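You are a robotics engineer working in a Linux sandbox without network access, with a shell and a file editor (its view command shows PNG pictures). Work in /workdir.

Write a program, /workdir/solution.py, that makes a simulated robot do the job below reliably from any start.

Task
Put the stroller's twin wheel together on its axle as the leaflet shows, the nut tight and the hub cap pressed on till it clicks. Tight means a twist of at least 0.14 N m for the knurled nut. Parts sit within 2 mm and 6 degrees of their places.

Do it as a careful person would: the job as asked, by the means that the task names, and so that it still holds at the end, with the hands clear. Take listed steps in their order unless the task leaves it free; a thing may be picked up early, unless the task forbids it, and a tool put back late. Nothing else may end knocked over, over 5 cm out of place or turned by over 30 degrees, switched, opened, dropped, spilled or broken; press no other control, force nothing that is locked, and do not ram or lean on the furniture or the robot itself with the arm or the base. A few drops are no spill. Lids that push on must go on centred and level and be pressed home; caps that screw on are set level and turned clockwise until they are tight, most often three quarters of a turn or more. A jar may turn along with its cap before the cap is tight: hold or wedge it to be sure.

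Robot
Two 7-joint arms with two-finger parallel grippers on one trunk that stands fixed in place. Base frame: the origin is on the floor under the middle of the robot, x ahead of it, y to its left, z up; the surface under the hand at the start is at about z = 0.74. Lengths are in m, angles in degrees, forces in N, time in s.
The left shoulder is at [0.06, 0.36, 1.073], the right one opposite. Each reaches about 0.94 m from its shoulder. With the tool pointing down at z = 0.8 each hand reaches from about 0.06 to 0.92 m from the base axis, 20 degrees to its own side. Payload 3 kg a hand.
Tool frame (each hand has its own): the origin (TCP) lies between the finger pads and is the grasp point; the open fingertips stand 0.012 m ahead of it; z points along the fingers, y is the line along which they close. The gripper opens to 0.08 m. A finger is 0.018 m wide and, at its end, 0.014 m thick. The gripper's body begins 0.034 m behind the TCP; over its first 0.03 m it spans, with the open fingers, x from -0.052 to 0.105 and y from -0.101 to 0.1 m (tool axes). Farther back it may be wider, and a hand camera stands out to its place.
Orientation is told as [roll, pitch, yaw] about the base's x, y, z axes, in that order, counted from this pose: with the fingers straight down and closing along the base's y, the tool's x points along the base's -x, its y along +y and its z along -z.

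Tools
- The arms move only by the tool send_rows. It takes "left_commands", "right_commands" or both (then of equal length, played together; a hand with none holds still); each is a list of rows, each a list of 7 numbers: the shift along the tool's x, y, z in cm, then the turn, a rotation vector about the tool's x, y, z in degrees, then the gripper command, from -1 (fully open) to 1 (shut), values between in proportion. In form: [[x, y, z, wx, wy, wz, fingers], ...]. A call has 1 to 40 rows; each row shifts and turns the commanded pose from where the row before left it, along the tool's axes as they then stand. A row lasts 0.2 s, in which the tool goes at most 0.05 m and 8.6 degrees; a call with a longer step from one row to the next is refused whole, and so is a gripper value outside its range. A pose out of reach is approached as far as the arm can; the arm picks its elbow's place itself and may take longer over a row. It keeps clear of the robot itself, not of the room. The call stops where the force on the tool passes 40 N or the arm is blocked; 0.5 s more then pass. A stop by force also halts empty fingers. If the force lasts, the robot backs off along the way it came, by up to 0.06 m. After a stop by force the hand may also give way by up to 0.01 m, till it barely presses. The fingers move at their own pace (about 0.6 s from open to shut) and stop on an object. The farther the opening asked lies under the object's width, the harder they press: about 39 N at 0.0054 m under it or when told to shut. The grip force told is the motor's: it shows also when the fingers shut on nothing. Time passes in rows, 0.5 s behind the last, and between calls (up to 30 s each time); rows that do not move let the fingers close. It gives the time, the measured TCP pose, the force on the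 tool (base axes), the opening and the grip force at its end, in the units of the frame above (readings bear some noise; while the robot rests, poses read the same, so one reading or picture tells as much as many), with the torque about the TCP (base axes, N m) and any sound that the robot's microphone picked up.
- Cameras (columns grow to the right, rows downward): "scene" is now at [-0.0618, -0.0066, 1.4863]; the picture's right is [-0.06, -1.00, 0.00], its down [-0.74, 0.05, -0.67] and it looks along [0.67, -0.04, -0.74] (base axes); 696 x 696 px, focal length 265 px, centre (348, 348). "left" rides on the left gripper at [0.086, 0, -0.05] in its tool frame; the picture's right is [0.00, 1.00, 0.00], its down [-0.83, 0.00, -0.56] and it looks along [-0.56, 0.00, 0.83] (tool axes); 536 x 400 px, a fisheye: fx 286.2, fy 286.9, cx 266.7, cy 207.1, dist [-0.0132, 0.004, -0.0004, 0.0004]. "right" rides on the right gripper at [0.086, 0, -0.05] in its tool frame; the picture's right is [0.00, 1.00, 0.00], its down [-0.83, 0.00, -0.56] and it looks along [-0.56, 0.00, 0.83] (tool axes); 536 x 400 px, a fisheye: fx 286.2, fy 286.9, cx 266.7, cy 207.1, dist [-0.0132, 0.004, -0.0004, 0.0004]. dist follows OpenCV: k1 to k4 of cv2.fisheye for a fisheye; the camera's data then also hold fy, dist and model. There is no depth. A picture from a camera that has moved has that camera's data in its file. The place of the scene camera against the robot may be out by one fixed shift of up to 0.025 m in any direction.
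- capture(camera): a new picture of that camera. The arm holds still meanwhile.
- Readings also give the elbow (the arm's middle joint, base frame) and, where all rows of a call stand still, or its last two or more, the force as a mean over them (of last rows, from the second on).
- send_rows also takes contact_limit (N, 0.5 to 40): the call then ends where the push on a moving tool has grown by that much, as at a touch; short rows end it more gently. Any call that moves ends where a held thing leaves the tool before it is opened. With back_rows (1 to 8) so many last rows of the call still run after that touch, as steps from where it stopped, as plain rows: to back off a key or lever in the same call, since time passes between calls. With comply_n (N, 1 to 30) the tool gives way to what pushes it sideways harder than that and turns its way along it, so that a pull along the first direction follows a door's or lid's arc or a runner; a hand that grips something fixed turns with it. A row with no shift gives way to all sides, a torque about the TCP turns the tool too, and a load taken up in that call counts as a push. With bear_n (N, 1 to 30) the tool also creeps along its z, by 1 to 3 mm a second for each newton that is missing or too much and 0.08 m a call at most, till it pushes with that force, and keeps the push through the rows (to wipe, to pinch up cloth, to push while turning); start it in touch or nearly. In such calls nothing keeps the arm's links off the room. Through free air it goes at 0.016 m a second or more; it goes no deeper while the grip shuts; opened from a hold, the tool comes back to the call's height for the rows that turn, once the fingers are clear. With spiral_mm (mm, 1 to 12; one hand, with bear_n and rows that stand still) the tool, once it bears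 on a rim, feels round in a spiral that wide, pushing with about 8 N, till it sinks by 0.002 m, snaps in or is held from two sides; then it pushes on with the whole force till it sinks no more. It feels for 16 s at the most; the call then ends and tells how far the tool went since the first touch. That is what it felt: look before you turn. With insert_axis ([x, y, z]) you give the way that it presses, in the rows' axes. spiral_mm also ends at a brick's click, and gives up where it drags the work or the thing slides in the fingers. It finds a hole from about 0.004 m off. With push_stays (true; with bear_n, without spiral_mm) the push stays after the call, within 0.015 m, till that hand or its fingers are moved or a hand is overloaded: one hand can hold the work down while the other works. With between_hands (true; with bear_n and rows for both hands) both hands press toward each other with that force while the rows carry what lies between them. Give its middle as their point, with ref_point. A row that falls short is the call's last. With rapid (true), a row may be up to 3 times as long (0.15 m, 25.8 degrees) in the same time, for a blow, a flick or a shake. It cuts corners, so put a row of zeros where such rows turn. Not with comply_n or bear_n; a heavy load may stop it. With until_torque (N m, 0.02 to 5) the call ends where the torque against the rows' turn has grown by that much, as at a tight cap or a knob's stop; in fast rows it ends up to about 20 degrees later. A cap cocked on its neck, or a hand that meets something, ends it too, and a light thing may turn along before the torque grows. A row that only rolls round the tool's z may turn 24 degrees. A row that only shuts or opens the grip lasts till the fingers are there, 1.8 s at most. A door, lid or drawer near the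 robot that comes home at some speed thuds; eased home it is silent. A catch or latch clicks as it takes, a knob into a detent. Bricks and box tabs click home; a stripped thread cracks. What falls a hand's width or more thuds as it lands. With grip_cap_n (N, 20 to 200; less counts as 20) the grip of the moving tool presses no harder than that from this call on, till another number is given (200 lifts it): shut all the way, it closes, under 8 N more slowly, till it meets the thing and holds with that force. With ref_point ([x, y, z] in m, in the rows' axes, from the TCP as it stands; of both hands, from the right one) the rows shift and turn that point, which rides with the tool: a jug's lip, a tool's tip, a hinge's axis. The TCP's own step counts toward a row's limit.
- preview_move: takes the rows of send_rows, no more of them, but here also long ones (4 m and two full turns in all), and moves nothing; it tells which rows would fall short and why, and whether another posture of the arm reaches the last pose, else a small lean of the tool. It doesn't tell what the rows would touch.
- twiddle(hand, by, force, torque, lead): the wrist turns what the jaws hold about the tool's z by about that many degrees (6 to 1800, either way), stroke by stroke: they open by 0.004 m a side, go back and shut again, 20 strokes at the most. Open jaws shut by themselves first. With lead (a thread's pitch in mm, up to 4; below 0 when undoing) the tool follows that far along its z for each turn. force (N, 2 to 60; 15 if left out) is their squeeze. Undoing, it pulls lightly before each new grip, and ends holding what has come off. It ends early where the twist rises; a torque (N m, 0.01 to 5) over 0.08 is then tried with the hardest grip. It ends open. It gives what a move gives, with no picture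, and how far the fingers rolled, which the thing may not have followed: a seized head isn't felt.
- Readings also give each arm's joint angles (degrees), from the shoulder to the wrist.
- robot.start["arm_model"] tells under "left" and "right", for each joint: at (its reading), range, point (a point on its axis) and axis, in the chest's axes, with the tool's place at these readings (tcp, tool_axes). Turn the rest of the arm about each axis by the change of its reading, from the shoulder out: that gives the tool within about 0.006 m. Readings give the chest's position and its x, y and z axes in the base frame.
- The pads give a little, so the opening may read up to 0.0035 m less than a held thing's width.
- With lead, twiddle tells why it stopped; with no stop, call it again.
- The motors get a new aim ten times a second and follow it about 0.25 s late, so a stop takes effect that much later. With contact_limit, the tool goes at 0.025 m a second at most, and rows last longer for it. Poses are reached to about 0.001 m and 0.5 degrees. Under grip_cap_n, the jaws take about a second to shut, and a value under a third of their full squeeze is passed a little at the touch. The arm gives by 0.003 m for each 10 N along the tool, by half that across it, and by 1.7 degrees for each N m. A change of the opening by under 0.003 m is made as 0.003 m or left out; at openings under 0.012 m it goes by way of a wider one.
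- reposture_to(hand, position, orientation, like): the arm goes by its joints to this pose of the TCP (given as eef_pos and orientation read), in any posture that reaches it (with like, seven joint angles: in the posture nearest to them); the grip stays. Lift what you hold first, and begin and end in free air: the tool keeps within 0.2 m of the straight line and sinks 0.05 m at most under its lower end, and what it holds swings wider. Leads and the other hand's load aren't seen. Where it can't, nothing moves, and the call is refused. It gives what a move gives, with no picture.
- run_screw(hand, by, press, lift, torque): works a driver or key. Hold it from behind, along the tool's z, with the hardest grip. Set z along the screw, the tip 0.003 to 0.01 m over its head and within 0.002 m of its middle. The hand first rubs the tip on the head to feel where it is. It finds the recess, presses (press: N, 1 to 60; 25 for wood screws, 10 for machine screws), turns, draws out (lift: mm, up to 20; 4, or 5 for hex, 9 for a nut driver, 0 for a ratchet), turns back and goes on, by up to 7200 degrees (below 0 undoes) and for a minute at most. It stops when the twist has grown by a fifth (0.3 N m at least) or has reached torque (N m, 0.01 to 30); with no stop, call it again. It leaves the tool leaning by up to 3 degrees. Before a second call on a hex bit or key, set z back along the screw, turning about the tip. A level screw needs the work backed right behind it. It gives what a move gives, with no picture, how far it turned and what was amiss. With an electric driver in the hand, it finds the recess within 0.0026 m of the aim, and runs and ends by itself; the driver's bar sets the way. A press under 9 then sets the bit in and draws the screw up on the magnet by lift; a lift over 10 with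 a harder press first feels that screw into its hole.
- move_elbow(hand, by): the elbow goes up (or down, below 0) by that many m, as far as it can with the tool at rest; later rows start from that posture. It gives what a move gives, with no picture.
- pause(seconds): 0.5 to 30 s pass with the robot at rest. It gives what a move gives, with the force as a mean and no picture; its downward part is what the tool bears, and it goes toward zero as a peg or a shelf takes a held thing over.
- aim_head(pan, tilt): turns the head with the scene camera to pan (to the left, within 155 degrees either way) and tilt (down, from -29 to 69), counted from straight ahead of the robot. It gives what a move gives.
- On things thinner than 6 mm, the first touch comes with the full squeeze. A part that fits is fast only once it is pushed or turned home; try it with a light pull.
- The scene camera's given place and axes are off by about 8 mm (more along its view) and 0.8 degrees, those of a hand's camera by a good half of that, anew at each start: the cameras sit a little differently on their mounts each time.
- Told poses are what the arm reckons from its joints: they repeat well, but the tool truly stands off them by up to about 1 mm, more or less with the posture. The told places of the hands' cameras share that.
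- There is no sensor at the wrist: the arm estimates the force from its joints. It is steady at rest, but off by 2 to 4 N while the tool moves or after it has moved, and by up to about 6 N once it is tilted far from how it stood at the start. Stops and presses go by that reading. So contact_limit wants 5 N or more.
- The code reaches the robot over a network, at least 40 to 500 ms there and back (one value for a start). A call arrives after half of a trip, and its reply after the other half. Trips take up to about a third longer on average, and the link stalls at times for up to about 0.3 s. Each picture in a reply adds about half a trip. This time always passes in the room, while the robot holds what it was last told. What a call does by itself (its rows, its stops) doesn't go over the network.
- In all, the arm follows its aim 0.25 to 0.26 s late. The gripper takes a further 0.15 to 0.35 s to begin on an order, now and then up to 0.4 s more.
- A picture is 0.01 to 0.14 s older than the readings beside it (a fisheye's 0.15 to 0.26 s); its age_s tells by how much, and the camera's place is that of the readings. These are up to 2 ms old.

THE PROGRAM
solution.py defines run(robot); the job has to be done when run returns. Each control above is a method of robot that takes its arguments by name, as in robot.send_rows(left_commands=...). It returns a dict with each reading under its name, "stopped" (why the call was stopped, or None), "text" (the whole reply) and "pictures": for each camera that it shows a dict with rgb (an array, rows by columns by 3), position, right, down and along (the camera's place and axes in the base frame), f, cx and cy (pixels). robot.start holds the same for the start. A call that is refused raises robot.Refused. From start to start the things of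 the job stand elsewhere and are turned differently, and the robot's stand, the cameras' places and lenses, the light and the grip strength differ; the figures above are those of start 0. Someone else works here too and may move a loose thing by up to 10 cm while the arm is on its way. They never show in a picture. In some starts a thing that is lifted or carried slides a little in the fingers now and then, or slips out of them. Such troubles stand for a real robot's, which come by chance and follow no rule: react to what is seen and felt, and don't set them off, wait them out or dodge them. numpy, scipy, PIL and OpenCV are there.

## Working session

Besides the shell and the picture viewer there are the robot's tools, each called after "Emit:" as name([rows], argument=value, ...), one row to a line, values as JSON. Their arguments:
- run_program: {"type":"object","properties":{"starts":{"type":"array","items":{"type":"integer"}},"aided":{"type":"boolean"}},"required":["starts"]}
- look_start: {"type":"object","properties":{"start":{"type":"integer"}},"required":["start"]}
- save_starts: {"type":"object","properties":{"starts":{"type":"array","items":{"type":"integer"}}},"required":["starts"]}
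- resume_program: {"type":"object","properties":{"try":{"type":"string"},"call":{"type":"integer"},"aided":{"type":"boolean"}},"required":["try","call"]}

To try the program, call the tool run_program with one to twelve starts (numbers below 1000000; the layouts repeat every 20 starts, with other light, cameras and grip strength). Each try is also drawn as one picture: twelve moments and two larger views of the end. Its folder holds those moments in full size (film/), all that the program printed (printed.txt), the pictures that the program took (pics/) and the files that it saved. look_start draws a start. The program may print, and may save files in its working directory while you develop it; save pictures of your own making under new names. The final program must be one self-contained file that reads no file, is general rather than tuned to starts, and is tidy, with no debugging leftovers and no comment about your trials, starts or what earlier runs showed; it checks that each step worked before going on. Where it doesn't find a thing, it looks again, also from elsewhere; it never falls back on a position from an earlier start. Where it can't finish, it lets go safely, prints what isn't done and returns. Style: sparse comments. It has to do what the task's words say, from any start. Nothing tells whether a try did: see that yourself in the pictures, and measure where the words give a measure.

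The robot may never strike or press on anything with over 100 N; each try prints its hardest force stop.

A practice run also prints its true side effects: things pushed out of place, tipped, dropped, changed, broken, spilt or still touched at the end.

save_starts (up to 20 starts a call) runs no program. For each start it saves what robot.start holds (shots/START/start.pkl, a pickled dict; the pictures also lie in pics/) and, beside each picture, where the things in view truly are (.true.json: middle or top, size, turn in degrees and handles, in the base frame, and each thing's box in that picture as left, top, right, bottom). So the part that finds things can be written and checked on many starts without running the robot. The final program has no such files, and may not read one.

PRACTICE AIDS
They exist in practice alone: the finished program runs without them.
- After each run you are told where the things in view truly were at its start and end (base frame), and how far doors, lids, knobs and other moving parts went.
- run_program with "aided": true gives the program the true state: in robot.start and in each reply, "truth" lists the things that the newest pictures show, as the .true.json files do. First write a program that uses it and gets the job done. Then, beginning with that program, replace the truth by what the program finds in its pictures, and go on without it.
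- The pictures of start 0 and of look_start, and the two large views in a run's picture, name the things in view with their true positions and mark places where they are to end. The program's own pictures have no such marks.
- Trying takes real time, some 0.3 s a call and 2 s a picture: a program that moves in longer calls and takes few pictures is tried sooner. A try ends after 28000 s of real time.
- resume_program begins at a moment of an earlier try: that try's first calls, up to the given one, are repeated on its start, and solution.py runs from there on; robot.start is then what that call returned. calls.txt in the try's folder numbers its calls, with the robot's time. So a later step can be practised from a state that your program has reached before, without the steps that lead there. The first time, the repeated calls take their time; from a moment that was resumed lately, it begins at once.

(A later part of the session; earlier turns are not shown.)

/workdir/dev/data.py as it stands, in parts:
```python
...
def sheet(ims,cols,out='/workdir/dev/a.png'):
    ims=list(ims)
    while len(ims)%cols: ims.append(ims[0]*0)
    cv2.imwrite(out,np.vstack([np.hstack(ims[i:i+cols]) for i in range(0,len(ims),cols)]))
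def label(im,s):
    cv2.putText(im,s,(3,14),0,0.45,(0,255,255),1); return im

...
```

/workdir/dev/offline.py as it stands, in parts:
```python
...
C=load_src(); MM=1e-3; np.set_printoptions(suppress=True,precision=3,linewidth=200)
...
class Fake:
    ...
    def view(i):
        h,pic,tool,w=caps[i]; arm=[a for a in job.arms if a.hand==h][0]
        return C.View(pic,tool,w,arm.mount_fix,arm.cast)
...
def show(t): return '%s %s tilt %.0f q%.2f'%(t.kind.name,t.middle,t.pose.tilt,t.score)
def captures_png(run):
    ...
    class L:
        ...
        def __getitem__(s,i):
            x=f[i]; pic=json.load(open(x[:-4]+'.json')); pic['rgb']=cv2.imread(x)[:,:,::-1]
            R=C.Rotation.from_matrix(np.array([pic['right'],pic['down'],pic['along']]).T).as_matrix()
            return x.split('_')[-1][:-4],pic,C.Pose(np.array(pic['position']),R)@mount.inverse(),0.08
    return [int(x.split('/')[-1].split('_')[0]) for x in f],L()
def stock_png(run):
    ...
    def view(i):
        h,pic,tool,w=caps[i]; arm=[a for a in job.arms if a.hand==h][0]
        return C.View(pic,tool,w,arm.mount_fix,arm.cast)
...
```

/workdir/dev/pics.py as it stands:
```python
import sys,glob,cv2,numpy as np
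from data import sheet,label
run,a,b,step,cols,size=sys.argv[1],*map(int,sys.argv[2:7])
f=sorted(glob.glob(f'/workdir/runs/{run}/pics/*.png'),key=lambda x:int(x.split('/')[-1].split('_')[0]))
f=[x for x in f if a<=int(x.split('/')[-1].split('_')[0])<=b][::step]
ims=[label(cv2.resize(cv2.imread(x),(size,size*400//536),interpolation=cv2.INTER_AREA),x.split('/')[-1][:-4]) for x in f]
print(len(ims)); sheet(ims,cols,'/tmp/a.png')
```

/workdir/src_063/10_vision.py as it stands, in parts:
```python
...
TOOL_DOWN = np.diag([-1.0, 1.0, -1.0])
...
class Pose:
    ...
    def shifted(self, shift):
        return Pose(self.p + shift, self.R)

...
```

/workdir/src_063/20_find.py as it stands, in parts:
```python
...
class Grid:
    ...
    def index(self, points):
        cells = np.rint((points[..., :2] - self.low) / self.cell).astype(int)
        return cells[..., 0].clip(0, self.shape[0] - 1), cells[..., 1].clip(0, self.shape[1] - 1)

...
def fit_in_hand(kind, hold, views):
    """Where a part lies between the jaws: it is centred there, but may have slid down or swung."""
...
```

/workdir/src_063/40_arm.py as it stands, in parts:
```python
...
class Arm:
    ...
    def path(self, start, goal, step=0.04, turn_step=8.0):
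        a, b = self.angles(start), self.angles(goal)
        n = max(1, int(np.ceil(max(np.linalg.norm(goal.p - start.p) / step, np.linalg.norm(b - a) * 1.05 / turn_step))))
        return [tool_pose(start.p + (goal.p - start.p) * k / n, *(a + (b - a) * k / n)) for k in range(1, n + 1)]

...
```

```bash
cd /workdir; cat src/30_bench.py; sed -n 195,275p src/10_vision.py
```

```text
# ---------------------------------------------------------------- the workbench

LOOSE = (WHEEL, BRACKET, RING, WASHER, BEARING, CAP, SPACER, NUT)
SHOULDER = {hand: np.array([0.06, 0.36 * side, 1.073]) for hand, side in SIDE.items()}
ELBOW_ROOM = 0.61
LEAFLET_SLOPE = np.tan(np.radians(70))


def shared_room(places):
    """How far places lie inside the region where both hands can work."""
    reach = np.maximum(*(apart(places, shoulder) for shoulder in SHOULDER.values()))
    return np.minimum.reduce([0.77 - reach, 0.15 - np.abs(places[..., 1]), places[..., 0] - 0.38])


class Bench:
    """What is known of the table: its surfaces, what stands at the back and where the parts are."""

    def __init__(self, views, axle=None):
        self.grid = Grid(WORK_LOW, WORK_HIGH + [0.1, 0], 2 * MM)
        self.axle, self.things, self.stack = axle, [axle] if axle else [], []
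        self.stands, self.bumps = [], []
        self.on_board = self.rectangle(self.surface(views, "board", BOARD) > 0.5)
        self.map_bare(views)
        self.floor = np.where(self.on_board, BOARD, TABLE)
        places = self.grid.points(0)
        self.centre = places[self.on_board].mean(0)
        self.aside = np.abs(places[..., 1] - self.centre[1])
        self.fixed = np.maximum(self.floor, self.backdrop(self.surface(views, "grey", TABLE)))
        self.fixed += self.aside > ELBOW_ROOM

    def surface(self, views, colour, z):
        """Where any of the views shows a colour at that height."""
        return np.max([classes[colour] * seen for classes, seen in (self.grid.top_view(v, z) for v in views)], 0)

    def map_bare(self, views):
        board, wood = self.surface(views, "board", BOARD), self.surface(views, "wood", TABLE)
        self.bare = np.where(self.on_board, board, wood) > 0.5

    @staticmethod
    def rectangle(blue):
        blue = cv2.morphologyEx(blue.astype(np.uint8), cv2.MORPH_OPEN, np.ones((5, 5), np.uint8))
        count, labels, stats, _ = cv2.connectedComponentsWithStats(blue)
        if count < 2:
            raise Setback("the board with the parts is not to be seen")
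        areas = stats[1:, cv2.CC_STAT_AREA]
        large = np.isin(labels, 1 + np.flatnonzero(areas > 0.2 * areas.max()))
        corners = cv2.boxPoints(cv2.minAreaRect(cv2.findNonZero(large.astype(np.uint8))))
        return cv2.fillConvexPoly(np.zeros(blue.shape, np.uint8), np.rint(corners).astype(np.int32), 1) > 0

    def backdrop(self, neutral):
        """Heights of the leaflet and of whatever else is heaped behind the board."""
        cell = self.grid.cell
        rows, columns = (np.arange(n) for n in self.grid.shape)
        back = np.median([c.max() for c in map(np.flatnonzero, self.on_board.T) if len(c)])
        self.back = self.grid.low[0] + back * cell
        ahead = cv2.blur((~self.bare).astype(np.float32), (1, 20), anchor=(0, 0))
        blocked = (ahead > 0.85) & ~self.bare & (rows[:, None] > back + 2)
        foot = np.where(blocked.any(0), blocked.argmax(0), rows[-1]).astype(float)
        sheet = cv2.blur(neutral, (5, 25), anchor=(2, 0))[foot.astype(int), columns] > 0.6
        sheet &= (foot < back + 0.12 / cell) & self.on_board.any(0)
        if sheet.sum() > 40:
            lines = [foot[c] + s * (columns - c) for s in np.arange(-0.2, 0.2, 0.01) for c in columns[sheet][::8]]
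            line = max(lines, key=lambda f: (np.abs(f - foot)[sheet] < 1.5).sum() - (foot - f > 3)[sheet].sum())
            first, last = columns[sheet][[0, -1]]
            sheet[max(first - 4, 0):last + 5] = True
            foot[sheet] = line[sheet]
        leaflet = ((rows[:, None] - foot + 2) * cell * LEAFLET_SLOPE).clip(0, 0.28)
        heap = (1.3 * self.inset(rows[:, None] >= foot)).clip(0, 0.10)
        return TABLE + np.where(sheet, leaflet, heap)

    @property
    def next_kind(self):
        return STEPS[min(len(self.stack), len(STEPS) - 1)][0]

    def without(self, thing):
        """The bench as it would be with a thing taken off it."""
        bench = copy(self)
        bench.things = [t for t in self.things if t is not thing]
        bench.stack = [] if thing is self.axle else self.stack
        return bench

    def heights(self, margin, extra=(), swept=True):
        """A height map of everything, grown sideways by the margin. Parts on the axle may point any way."""
        grown = int(round(margin / self.grid.cell))
        heights = cv2.dilate(self.fixed.astype(np.float32), np.ones((2 * grown + 1,) * 2, np.uint8))
        discs = [d for t in self.things for d in t.discs()] + list(extra)
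        discs += [(top, 7 * MM) for top in self.stands]
        discs += [(self.axle.pose.p + seat * UP, kind.sweep if swept else kind.radius) for kind, seat in self.stack]
        for top, radius in discs:
            n = int((radius + margin) / self.grid.cell) + 2
            i, j = self.grid.index(top)
            i, j = np.ogrid[max(i - n, 0):min(i + n, heights.shape[0]), max(j - n, 0):min(j + n, heights.shape[1])]
            x, y = self.grid.low - top[:2]
            inside = np.hypot(x + i * self.grid.cell, y + j * self.grid.cell) < radius + margin
            heights[i, j] = np.where(inside, np.maximum(heights[i, j], top[2]), heights[i, j])
        return heights

    def taken(self, place):
        return any(apart(place, t.middle) < 0.013 for t in self.things if not t.lost)

    def unexplained(self, sightings):
        """Leaves out sightings off the table or out of reach, and those that are something else that is known."""
        heights = self.heights(5 * MM, swept=False)
        heights[heights <= STAND + 1 * MM] = 0
        table = cv2.blur(self.bare.astype(np.float32), (101, 101)) > 0.25
        table &= np.minimum(*(apart(self.grid.points(0), shoulder) for shoulder in SHOULDER.values())) < 0.94
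        levels = np.arange(BOARD + 5 * MM, 0.88, 3 * MM)

        def explained(s):
            shown = [s.pose.p] + [s.pose.place(np.array([PEDAL, 0, BRACKET.bands_at]))] * (s.kind is BRACKET)
            lines = np.array([s.view.along_sight(point, z) for point in shown for z in levels])
            return (heights[self.grid.index(lines)] > lines[:, 2]).any() or self.taken(s.pose.p)

        return [s for s in sightings if table[self.grid.index(s.pose.p)] and not explained(s)]

    def candidates(self, kind, views, around=None, any_way=True):
        """Sightings of a kind, upright or lying any way, one for each place; steep views count for more."""
        ways = [False] + [True] * (any_way and kind in (BEARING, NUT, CAP))
        found = self.unexplained([s for v in views for fallen in ways for s in sightings(kind, v, around, fallen)])
        for s in found:
            s.score *= 1 - 0.3 * ramp(angle(s.view.camera.p - s.pose.p, UP), 20, 60)
        places = []
        for s in sorted(found, key=lambda s: -s.score):
            if all(apart(s.pose.p, other.pose.p) > max(1.5 * kind.radius, 0.02) for other in places):
                places.append(s)
        return places

    def likely_places(self, thing, views):
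        """Where colours and edges suggest that a lost thing lies. Places searched before count for less."""
        def promise(sighting):
            return sighting.score - 0.15 * sum(apart(sighting.pose.p, place) < 0.015 for place in thing.searched)

        ranked, found = [], [s for s in self.without(thing).candidates(thing.kind, views) if s.score > 0.27]
        for sighting in sorted(found, key=promise, reverse=True)[:16]:
            place = sighting.pose.p
            near = sorted((v for v in views if v.sees(place[None])[0]), key=lambda v: apart(v.camera.p, place))
            fitted = locate(sighting, near[:2] or [sighting.view], self.lowest_near(place, thing.kind.sweep + 15 * MM))
            ranked.append((promise(sighting) + fitted.score, place))
            note("   sighting %.2f" % fitted.score, sighting)
        return [place for merit, place in sorted(ranked, key=lambda r: -r[0]) if merit > 0.5]

    def find_axle(self, views):
        """Tells the wheel with the axle from the loose one."""
        wheels = self.candidates(WHEEL, views)[:3]
        for wheel in wheels:
            wheel.pose = resting(WHEEL, UP, self.level_for(WHEEL, wheel.pose.p), wheel)
        rods = [rod_share(wheel, views) for wheel in wheels]
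        note("rods", np.round(rods, 2))
        if max(rods, default=0) < 0.45:
            raise Setback("the wheel with the axle is not to be seen")
        self.axle = Thing(AXLE, wheels[int(np.argmax(rods))].pose)
        self.things.append(self.axle)

    def find_parts(self, views):
        """Lists all parts, each at its likeliest place, or as lost."""
        for kind in LOOSE:
            found = self.candidates(kind, views, any_way=False)
            for _ in range(sum(k is kind for k, _ in STEPS)):
                thing = found.pop(0) if found else Thing(kind, Pose(self.centre), lost=True)
                if not thing.lost:
                    thing.pose = resting(kind, UP, self.level_for(kind, thing.pose.p), thing)
                self.things.append(thing)
        stands = [t for t in self.things if t.kind.rests_on == STAND and not t.lost]
        pegs = [s for view in views for s in sightings(PEG, view) if s.score > 0.5]
        stands += [peg for peg in pegs if self.lowest_near(peg.pose.p, 0.02) == BOARD]
        self.stands = [np.r_[t.pose.p[:2], STAND] for t in stands]

    def add_to_axle(self, thing, seat):
        self.things.remove(thing)
        self.stack.append((thing.kind, seat))
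        self.axle.kind = {WHEEL: TWIN, NUT: FASTENED}.get(thing.kind, self.axle.kind)

    def level_for(self, kind, place):
        return kind.rests_on if self.on_board[self.grid.index(place)] else TABLE

    def lowest_near(self, place, distance):
        return BOARD if self.inset(self.on_board)[self.grid.index(place)] > distance else TABLE

    def lift_needed(self, heights, points):
        """How far each set of points has to rise to clear a height map."""
        return (heights[self.grid.index(points)] - points[..., 2]).max(-1)

    def inset(self, region):
        """How far each cell of a region lies from its edge."""
        return cv2.distanceTransform(region.astype(np.uint8), cv2.DIST_L2, 5) * self.grid.cell

    def free_spots(self, thing, hand, least):
        """Bare, level places for a hand to put a thing, at least so far from its old one, the handiest first."""
        radius = thing.kind.sweep
        places = self.grid.points(0) + self.floor[..., None] * UP
        own = [apart(places, top) < size + 20 * MM for top, size in thing.discs()]
        bare = cv2.medianBlur(np.any([self.bare, *own], 0).astype(np.uint8), 3) > 0
        level = np.maximum(self.inset(bare & self.on_board), self.inset(bare & ~self.on_board))
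        room = self.inset(self.without(thing).heights(0) < self.floor + 2 * MM)
        reach = apart(places, SHOULDER[hand])
        way = apart(places, thing.pose.p)
        cost = way + 0.06 * ~self.on_board + 4 * (radius + 30 * MM - level).clip(0)
        allowed = (room > radius + 15 * MM) & (level > min(radius + 8 * MM, 65 * MM)) & (way >= least)
        allowed &= (places[..., 0] > 0.38) & (self.aside < 0.42)
        if thing is self.axle:
            cost += 3 * (0.17 - room).clip(0) + 3 * (0.07 - shared_room(places)).clip(0)
            allowed &= shared_room(places) > 0.02
        else:
            cost += 5 * (radius + (0.11 if thing.tumbled else 0.05) - room).clip(0) + 4 * (0.52 - reach).clip(0)
            allowed &= (reach < 0.72) & (apart(places, self.axle.pose.p) > 0.2) & (places[..., 0] < self.back - 0.11)
            allowed &= places[..., 1] * SIDE[hand] > (0.0 if thing.tumbled else -0.15)
        spots = []
        while allowed.any() and len(spots) < (24 if thing.tumbled else 6):
            best = np.unravel_index(np.where(allowed, cost, np.inf).argmin(), cost.shape)
            spots.append(places[best])
            allowed &= apart(places, places[best]) > 0.04
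        return spots
    tint: tuple = ANY
    count: int = 8

    def points(self, eye):
        radius, away = self.radius * MM, np.hypot(eye[0], eye[1])
        if away < 1.2 * radius or away < 0.25 * np.linalg.norm(eye):
            return (np.zeros((0, 3)),) * 3
        phi = np.arctan2(eye[1], eye[0]) + np.repeat([1, -1], self.count) * np.arccos(radius / away)
        out = np.stack([np.cos(phi), np.sin(phi), 0 * phi], -1)
        z = np.tile(np.linspace(self.top, self.bottom, self.count), 2)
        return radius * out + z[:, None] * MM * UP, np.tile(UP, (len(z), 1)), out


@dataclass(eq=False)
class Kind:
    """A kind of part, with its frame in the middle of its top face.

    The jaws take it across width and down to depth, under a handle that may stand up from that face.
    Seen from above, it has bands of colour (with their radii in mm and a weight) at the height bands_at.
    It shows other edges between the jaws, and others again if it can lie on its side.
    On the axle it is told by its mark: a circle of one colour, and the least share of its edges.
    """
    name: str
    radius: float
    height: float
    width: float
    depth: float
    bands: list
    edges: list
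    held_edges: list = None
    lying_edges: list = None
    mark: tuple = None
    rests_on: float = BOARD
    handle: float = 0.0
    bands_at: float = 0.0

    @property
    def sweep(self):
        return PEDAL + 14 * MM if self is BRACKET else self.radius


def flank(radius, top, bottom):
    """The edges round the part of a cylinder's wall that is in view."""
    return [Circle(radius, z, half=NEAR) for z in (top, bottom)] + [Wall(radius, top - 1, bottom + 1, count=6)]


RIM = Circle(56, -1.5, BRIGHTER, count=96)
ROD = Wall(4, 85, 20, count=16)
MOUTH = [Circle(18.6, 0, BRIGHTER), Circle(22.5, 0, DARKER), Circle(21.4, -27.4, half=NEAR)]
TYRE = 57 * MM
PEDAL = 81 * MM

WHEEL = Kind("loose wheel", 70 * MM, 26 * MM, 34.5 * MM, 5.5 * MM,
             bands=[("dark", 51.5, 55, 0.5), ("pale", 58, 66, 0.5), ("pale", 30, 54, -0.5)],
             edges=[RIM], mark=("dark", 53.5, -1.5, 0.6))
AXLE = replace(WHEEL, name="axle wheel", width=8 * MM, depth=22 * MM, handle=88 * MM)
TWIN = replace(AXLE, name="twin wheel", depth=8 * MM, edges=[replace(RIM, z=73.5)], bands_at=75 * MM)
FASTENED = replace(TWIN, width=27 * MM, depth=10 * MM, handle=92 * MM)
RING = Kind("brake ring", 26 * MM, 8 * MM, 51 * MM, 6.5 * MM,
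            bands=[("red", 6, 22, 1), ("red", 31, 36, -1)],
            edges=[Circle(21.1, 0, LESS_RED, count=60), Circle(4.3, -0.2, BRIGHTER, count=24)],
            mark=("red", 15, 0, 0.3))
WASHER = Kind("washer", 10.5 * MM, 3 * MM, 20 * MM, 6 * MM,
              bands=[("pale", 5.5, 9, 1), ("pale", 12, 15, -1), ("pale", 0, 2.5, -0.5), ("dark", 0, 2.5, -0.3)],
              edges=[Circle(10.5, 0.2, DARKER), Circle(4.5, 0.2, BRIGHTER, count=24)],
              held_edges=[Circle(10.2, 0.3, half=FAR), Circle(10.3, -2.7, half=NEAR),
                          Circle(4.5, 0, half=NEAR, count=24), Circle(4.5, -2.4, half=FAR, count=24)],
              mark=("pale", 7.7, 0, 0.45), rests_on=STAND)
BEARING = Kind("bearing", 11 * MM, 7 * MM, 21 * MM, 8 * MM,
               bands=[("seal", 6.5, 9, 1.3), ("seal", 12, 16, -1), ("seal", 0, 4, -0.5)],
               edges=[Circle(9.3, 0.5, COOLER), Circle(6, 0.5, WARMER, count=32)],
               held_edges=[Circle(10.3, 0.1, half=FAR), Circle(10.65, -6.4, half=NEAR),
                           Circle(9.2, 0.35, COOLER), Circle(6.1, 0.3, WARMER, count=32)],
               lying_edges=flank(10.8, -0.3, -6.7), mark=("seal", 7.7, 0.4, 0.35), rests_on=STAND)
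SPACER = Kind("spacer sleeve", 7 * MM, 22 * MM, 13 * MM, 18 * MM,
              bands=[("brass", 0, 6.5, 1), ("brass", 18, 24, -1), ("other", 18, 24, -0.4)], bands_at=-10 * MM,
              edges=[Circle(6.4, 0, BLUER, half=FAR, count=32), Circle(6.4, -21.5, BLUER, half=NEAR, count=32),
                     Wall(6.6, -3, -19, BLUER, count=10), Circle(4.1, -0.2, BRIGHTER, count=24)],
              mark=("amber", 6.5, -7, 0.12))
SPACER.lying_edges = SPACER.edges
BRACKET = Kind("leg bracket", 19 * MM, 32 * MM, 37.5 * MM, 9 * MM,
```

```bash
cd /workdir/dev; python3 pics.py 063_start914 434 660 1 7 230; cp /tmp/a.png /tmp/a1.png
```

```text
36
```

View /tmp/a1.png

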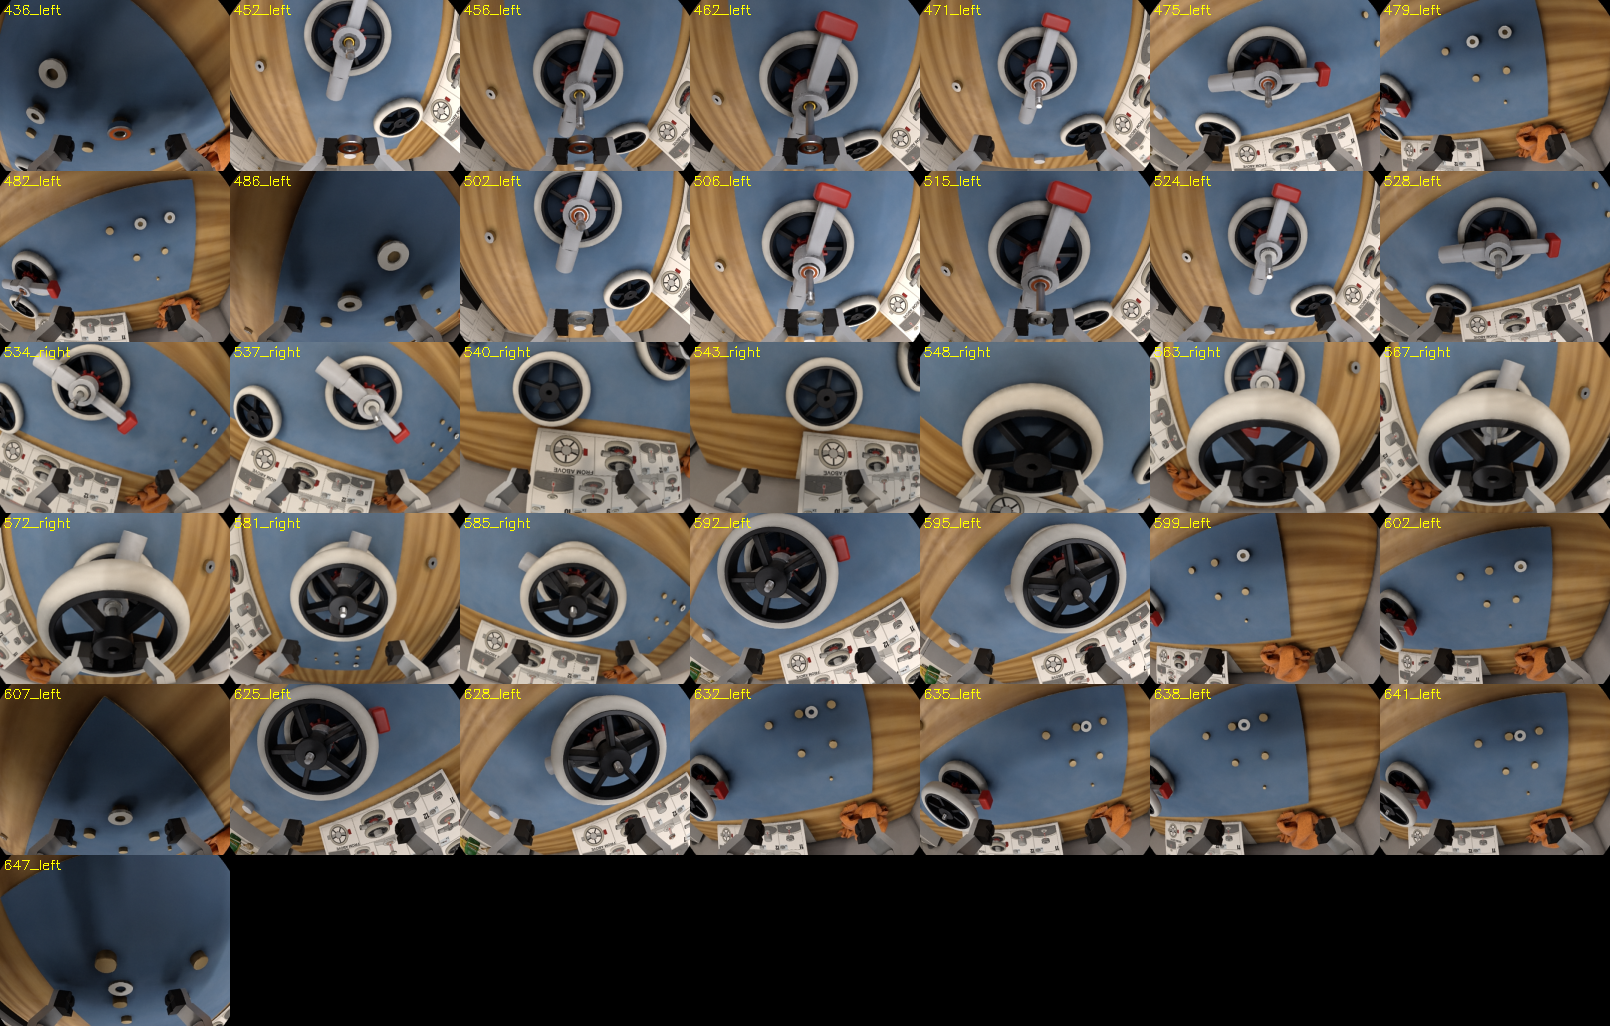

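```bash
cd /workdir/dev; python3 pics.py 063_start914 648 860 1 7 230; cp /tmp/a.png /tmp/a1.png
```

```text
50
```

View /tmp/a1.png

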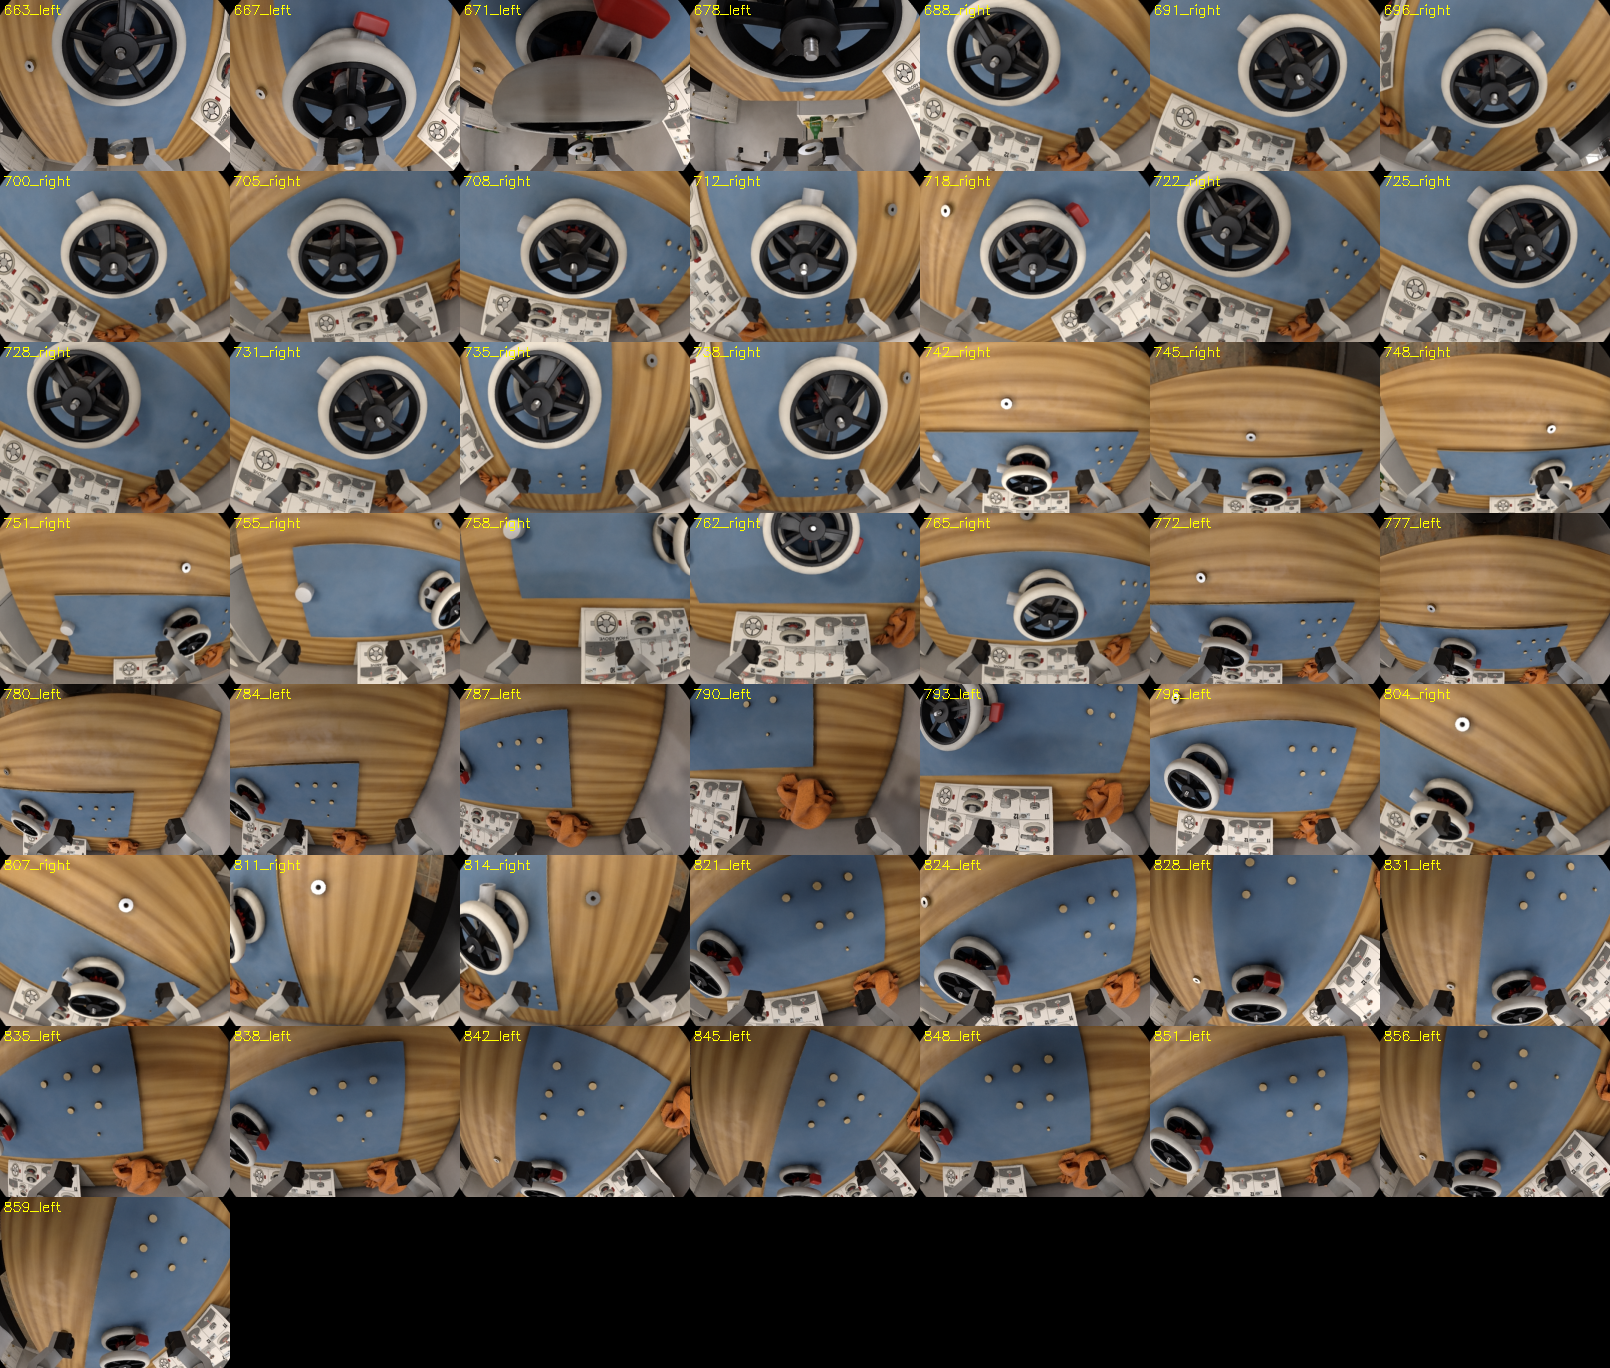

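```bash
cd /workdir/dev; cat > /tmp/t1.py <<'E'
import sys; sys.path.insert(0,'/workdir/dev')
from offline import *
import cv2
nums,caps=captures_png('063_start914')
for n in (647,663,667,671,678,688):
    h,pic,tool,w=caps[nums.index(n)]
    print(n,h,tool.p,np.round(C.Rotation.from_matrix(tool.R@C.TOOL_DOWN).as_euler('xyz',degrees=True),1),np.array(pic['position']))
ims=[]
for n in (647,663,667,671,678):
    im=cv2.imread(f'/workdir/runs/063_start914/pics/{n}_left.png')
    ims.append(label(cv2.resize(im[270:400,200:365],None,fx=3,fy=3,interpolation=cv2.INTER_CUBIC),str(n)))
sheet(ims,3,'/tmp/a.png')
E
python3 /tmp/t1.py; awk '$1>=619 && $1<=665' ../runs/063_start914/calls.txt | awk '{printf "%s:%s:%s  ", $1,$2,$4} END{print ""}'; cat ../src/50_plan.py
```

```text
647 left [0.623 0.232 0.772] [ -0.1   0.1 -99.9] [0.637 0.317 0.823]
663 left [ 0.667 -0.122  0.919] [  0.2   0.  -90.3] [ 0.667 -0.036  0.969]
667 left [ 0.668 -0.067  0.891] [  0.2   0.  -90.3] [0.668 0.018 0.941]
671 left [ 0.668 -0.06   0.87 ] [  0.2 -31.6 -90.2] [0.668 0.04  0.868]
678 left [ 0.668 -0.108  0.92 ] [  0.5 -35.8 -90.4] [ 0.669 -0.009  0.91 ]
688 right [ 0.692 -0.013  0.921] [-0.2  0.1 25.7] [ 0.615 -0.05   0.971]
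619:1093.7:capture  620:1095.3:send_rows  621:1097.1:send_rows  622:1098.4:send_rows  623:1099.7:send_rows  624:1102.0:send_rows  625:1104.2:send_rows  626:1106.3:send_rows  627:1108.5:send_rows  628:1109.8:send_rows  629:1110.2:capture  630:1112.0:send_rows  631:1113.3:send_rows  632:1113.8:capture  633:1116.4:send_rows  634:1118.7:send_rows  635:1120.4:reposture_to  636:1121.7:send_rows  637:1122.1:capture  638:1124.3:send_rows  639:1126.2:send_rows  640:1127.6:send_rows  641:1128.0:capture  642:1130.2:send_rows  643:1131.7:reposture_to  644:1133.6:send_rows  645:1134.9:send_rows  646:1135.3:capture  647:1137.5:send_rows  648:1138.8:send_rows  649:1139.2:capture  650:1141.6:send_rows  651:1143.6:send_rows  652:1144.9:send_rows  653:1145.2:capture  654:1147.8:send_rows  655:1150.1:send_rows  656:1152.4:send_rows  657:1153.7:send_rows  658:1154.0:capture  659:1156.5:send_rows  660:1158.6:send_rows  661:1159.9:send_rows  662:1160.3:capture  663:1162.0:send_rows  664:1163.3:send_rows  665:1163.7:capture  
# ---------------------------------------------------------------- planning grips

LEANS = [*range(-24, 25, 4), 30, 36, 42]


@dataclass
class Grip:
    """A way to take a thing. A firm grip is fit for the axle; a grounded one goes down till the fingertips touch."""
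    arm: Arm
    tool: Pose
    opening: float
    firm: bool
    grounded: bool
    cost: float


def upright(R, axis):
    """The turn of the tool, from R, that stands a held part's axis (in tool axes) upright."""
    return turn(swing(R @ axis, UP)) @ R


def approaches(thing, cramped):
    """Poses of the tool round a thing, each with its lean, its awkwardness and how far the jaws are askew."""
    kind, axis = thing.kind, thing.pose.axis
    leans = LEANS + [-30] * (thing.tumbled and kind is CAP) + [-42, -36, -30, -18, -14] * cramped
    variants = [(0, 0)]
    if cramped and kind is BRACKET:
        variants += [(roll, 0) for roll in (8, -8, 14, -14, 20, -20)] + [(0, 6 * MM), (0, -6 * MM)]
    heading = axis if thing.pose.tilt > 1 else thing.pose.R[:, 0]
    for yaw in np.arange(0, 360, 10) + np.degrees(np.arctan2(heading[1], heading[0])):
        level = tool_pose(thing.top, yaw).R
        skew = abs(level[:, 1] @ axis)
        endwise = thing.lying and cramped and skew > 0.96
        if skew > (0.4 if thing.lying else 0.1) and not endwise:
            continue
        contacts = [thing.top - kind.depth / 2 * axis]
        square = np.degrees(np.arctan2(-level[:, 0] @ axis, axis[2]))
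        if thing.lying:
            contacts, square = [thing.middle + k * MM * level[:, 0] for k in (5, 0, -4)[:1 + 2 * cramped]], 0.0
        for contact, lean, (roll, off_centre) in product(contacts, leans, variants):
            R = tool_pose(contact, yaw, square + lean, roll).R
            tool = Pose(contact + R @ [off_centre, 0, kind.depth / 2 - FINGERTIP], R)
            yield tool, lean, 0.2 * abs(roll) + 0.5 * abs(off_centre) / MM, skew


def plan_grip(bench, arms, thing, cramped=False):
    """The best way to take a thing from above without touching anything else, or None."""
    kind = thing.kind
    extra = [(top, 10 * MM) for top in bench.bumps] + (thing.discs()[1:] if kind is BRACKET else [])
    if kind is NUT and thing.inverted and not thing.lying:
        # Any deeper, the fingertips would take the washer along.
        extra += [(thing.other_end.p + 1 * MM * UP, 25 * MM)]
    tight, roomy = (bench.without(thing).heights(margin * MM, extra) for margin in (1.5, 5))
    around = (bench.without(thing) if kind.handle else bench).heights((3 if cramped else 8) * MM)
    most_lift = kind.depth / 2 + (-2.5 if thing.lying else 2 + cramped if kind is BRACKET else 1) * MM
    grips = []
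    for tool, lean, awkward, skew in approaches(thing, cramped):
        able, width = [arm for arm in arms if arm.reaches(tool)], thing.width(tool)
        for play in (18 * MM, (10 + 15 * skew) * MM) if able else ():
            fingers = tool.place(finger_points(width + 4 * MM, width + play))
            lift = max(0, bench.lift_needed(tight, fingers) + 0.8 * MM,
                       bench.lift_needed(around, tool.place(BODY)) + 3 * MM)
            if lift > most_lift:
                continue
            if kind in (NUT, CAP, BRACKET):
                firm = abs(lean) <= (4 if kind is BRACKET else 0) and lift < 2.5 * MM and skew < 0.04
            else:
                firm = abs(lean) <= 16
            firm = firm and not (awkward or thing.tumbled)
            on_arms = kind is BRACKET and lift > 5 * MM
            grounded = on_arms or lift - bench.lift_needed(bench.floor, fingers) < 1 * MM
            cost = 0.25 * tilt_left(thing.upward(tool)) if thing.tumbled and skew < 0.9 else 0.1 * abs(lean)
            cost += 10 * (not firm) + (1 if kind is CAP or thing.inverted else 3) * (lean < -24)
            cost += awkward + 20 * skew + 0.5 * lift / MM + 0.5 * (play < 18 * MM)
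            cost += 1.5 * (bench.lift_needed(roomy, fingers) > lift)
            for arm in able:
                strain = (arm.twist(tool) / 120) ** 2 + 40 * max(0, arm.stretch(tool) - 0.69) + arm.strain(tool)
                strain += 2 * arms.index(arm)
                grips.append(Grip(arm, tool.shifted(lift * UP), width + play, firm, grounded, cost + strain))
    if not grips and not cramped:
        return plan_grip(bench, arms, thing, cramped=True)
    return min(grips, key=lambda g: g.cost, default=None)


def plan_set_down(bench, arm, spots):
    """The tool's pose for standing the held thing on one of the spots, as upright as the hand allows."""
    kind, hold = arm.thing.kind, arm.hold
    tight, around = (bench.without(arm.thing).heights(margin * MM) for margin in (4, 8))
    fingers = finger_points(arm.span, arm.span + 12 * MM)
    yaw_now, pitch_now, _ = arm.angles(arm.aim)
    endwise = arm.span != kind.width
    pitch_upright = pitch_now * (kind is BRACKET) if endwise else np.clip(pitch_for(hold.axis), -60, 60)
    steady = max(30, np.degrees(np.arctan2(kind.radius, kind.height / 2)) - 12)
    pitches = np.linspace(pitch_upright, pitch_now, int(abs(pitch_upright - pitch_now) / 2.5) + 2)
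    options = []
    for (rank, spot), yaw in product(enumerate(spots), yaw_now + np.arange(-180, 180, 15)):
        for pitch in pitches:
            tool = tool_pose([0, 0, 0], yaw, pitch)
            held = Thing(kind, tool @ hold)
            tool = tool.shifted(spot - np.r_[held.middle[:2], held.foot])
            topples = steady < held.pose.tilt < 80 or 114 < held.pose.tilt < 165
            if topples or bench.lift_needed(around, tool.place(BODY)) > -2 * MM or not arm.reaches(tool):
                continue
            drop = max(0, bench.lift_needed(tight, tool.place(fingers)))
            if drop < 5 * MM:
                effort = abs(arm.angles(tool)[0] - yaw_now) / 120 + 10 * arm.strain(tool)
                cost = rank + 3 * max(0, held.pose.tilt - 16) + 15 * max(0, drop / MM - 1) + effort
                options.append((cost, tool.shifted(drop * UP)))
            if drop < 1 * MM:
                break
    if not options:
        raise Setback(f"there is no room to set the {kind.name} down")
    return min(options, key=lambda o: o[0])[1]


def plan_tipping(bench, arms, part):
    """An arm and its poses for tipping a part from its side on to its face with one fingertip, or None.

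    The bracket is drawn over by the leading finger, the ring pushed over by the trailing one.
    """
    tight, around, landing = (bench.without(part).heights(margin * MM) for margin in (3, 8, 20))
    outline = np.array([np.r_[top[:2], part.foot + 12 * MM] for top, _ in part.discs()])
    options = []
    for arm, side, quarter in product(arms, (1, -1), (90, -90)):
        way = side * unit(part.pose.axis * [1, 1, 0])
        pivot = np.r_[part.middle[:2], part.foot] + part.kind.height / 2 * way
        tips = [pivot + 36 * MM * (np.sin(a) * way + np.cos(a) * UP) for a in np.radians(range(-11, 50, 10))]
        if part.kind is RING:
            tips = [pivot + (ahead * way + 33 * UP) * MM for ahead in (50, 70, 90)]
        yaw = np.degrees(np.arctan2(way[1], way[0])) + quarter
        poses = [tool_pose(tip - OPEN / 2 * way + FINGERTIP * UP, yaw) for tip in [tips[0] + 8 * MM * UP, *tips]]
        fallen = outline + part.kind.radius * way
        swept = [(landing, fallen)] * (part.kind is BRACKET) + [(around, pose.place(BODY)) for pose in poses]
        swept += [(tight, pose.place(finger_points(OPEN, OPEN))) for pose in poses]
        if all(map(arm.reaches, poses)) and all(bench.lift_needed(*space) < 0 for space in swept):
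            cost = way[0] + 3 * (bench.lift_needed(landing, fallen) > -3 * MM) + (arm.twist(poses[0]) / 120) ** 2
            options.append((cost + arm.strain(poses[0]), arm, poses))
    return min(options, key=lambda o: o[0])[1:] if options else None


def over(place, yaw, hold):
    """The tool's pose that holds a part upright with the middle of its top at a place."""
    R = upright(tool_pose(place, yaw).R, hold.axis)
    return Pose(place - R @ hold.p, R)


def plan_threading(bench, arm, place):
    """The yaw for bringing the held part down the axle: within reach, clear of things, with a plain backdrop."""
    kind, around = arm.thing.kind, bench.without(bench.axle).heights(10 * MM)
    options = []
    for yaw in arm.middle_yaw(place) + np.arange(-TWIST + 10, TWIST - 9, 5):
        tool = over(place, yaw, arm.hold)
        if arm.reaches(tool) and bench.lift_needed(around, tool.place(BODY)) < 0:
            cost = (arm.twist(tool) / 120) ** 2 + 2 * max(0, -tool.R[0, 0]) + 20 * max(0, arm.stretch(tool) - 0.66)
            cost += arm.strain(tool) - 3 * (kind is BRACKET) * (tool @ arm.hold).R[1, 0]
            options.append((-yaw if kind is NUT else cost, yaw))
    if not options:
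        raise Setback(f"the {arm.hand} hand cannot bring the {kind.name} over the axle")
    return min(options)[1]
```

View /tmp/a.png

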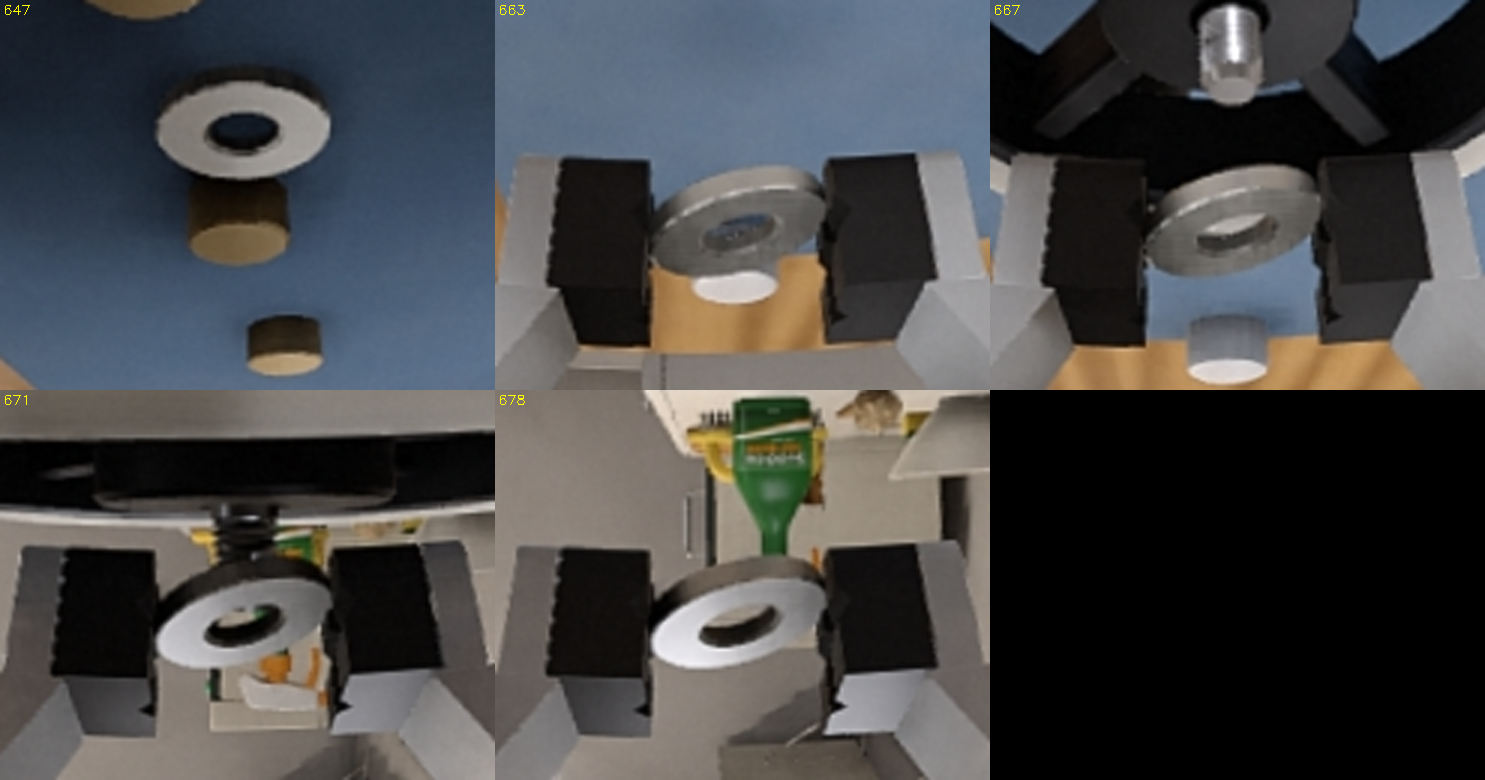

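```bash
cd /workdir/dev; export OMP_NUM_THREADS=1; sed -n '/^def best_guesses/,/^$/p;/^def fit(/,/^$/p;/^def leeway/,/^$/p' ../src/10_vision.py; cat > /tmp/t2.py <<'E'
import sys,time; sys.path.insert(0,'/workdir/dev')
from offline import *
job=stock_png('063_start914')
pickle.dump([(a.hand,a.mount_fix,a.cast) for a in job.arms],open('/tmp/m914.pkl','wb'))
V=lambda n: job.view(job.nums.index(n))
for t in job.bench.things: print(show(t))
hold=C.Pose(np.array([0,0,0.0095]),C.TOOL_DOWN.T.copy())
for ns in ((663,667),(671,),(502,506)):
    t0=time.time()
    h=hold if ns[0]>600 else hold.shifted([0,0,-0.003])
    p,s=C.fit_in_hand(C.WASHER,h,[V(n) for n in ns])
    print(ns,p.p*1e3,p.axis,s,time.time()-t0)
E
time python3 /tmp/t2.py
```

```text
def leeway(x, y, z, roll, pitch, yaw):
    """Spread of a pose, from mm and degrees."""
    return np.r_[np.array([x, y, z]) * MM, np.radians([roll, pitch, yaw])]

def fit(edges, views, pose, spread, expected=None, reaches=(3, 2, 1.5, 1.2)):
    """Draws a pose onto the edges in the views. Returns it and the share of edges found."""
    expected = expected or pose
    for reach in reaches:
        traces = [Trace(edges, pose, v).measure(reach) for v in views]
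        for limit in (2.0 * reach, 1.0 * reach):
            roots = [np.sqrt(t.weights(pose, limit)) for t in traces]

def best_guesses(edges, view, guesses, shifts, keep):
    """Slides each guess to where it suits the view best, and keeps the best of them."""
    ranked = []
    for guess in guesses:
        scores = Trace(edges, guess, view).sweep(guess, shifts)
        ranked.append((scores.max(), guess.shifted(shifts[scores.argmax()])))
    return [pose for _, pose in sorted(ranked, key=lambda r: -r[0])[:keep]]
axle wheel [ 0.669 -0.068  0.763] tilt 0 q0.00
loose wheel [ 0.802 -0.271  0.763] tilt 0 q0.69
leg bracket [0.81  0.035 0.766] tilt 0 q0.72
brake ring [0.546 0.051 0.744] tilt 0 q0.78
washer [0.618 0.266 0.76 ] tilt 0 q0.84
washer [0.621 0.156 0.76 ] tilt 0 q0.82
washer [0.619 0.212 0.76 ] tilt 0 q0.82
bearing [0.689 0.193 0.762] tilt 0 q0.87
bearing [0.688 0.252 0.762] tilt 0 q0.86
hub cap [ 0.678 -0.449  0.765] tilt 0 q0.85
spacer sleeve [0.771 0.278 0.761] tilt 0 q0.69
knurled nut [ 0.553 -0.091  0.746] tilt 0 q0.69
(663, 667) [-0.577  0.661  9.442] [-0.347 -0.002 -0.938] 0.3965389335225095 0.10535430908203125
(671,) [-0.348  0.361 14.294] [-0.311 -0.001 -0.95 ] 0.5683890826636651 0.07298803329467773
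(502, 506) [-0.333  0.283  5.388] [-0.003 -0.008 -1.   ] 0.7969718492795446 0.10272431373596191
real	0m6.615s
user	0m6.673s
sys	0m0.264s
```

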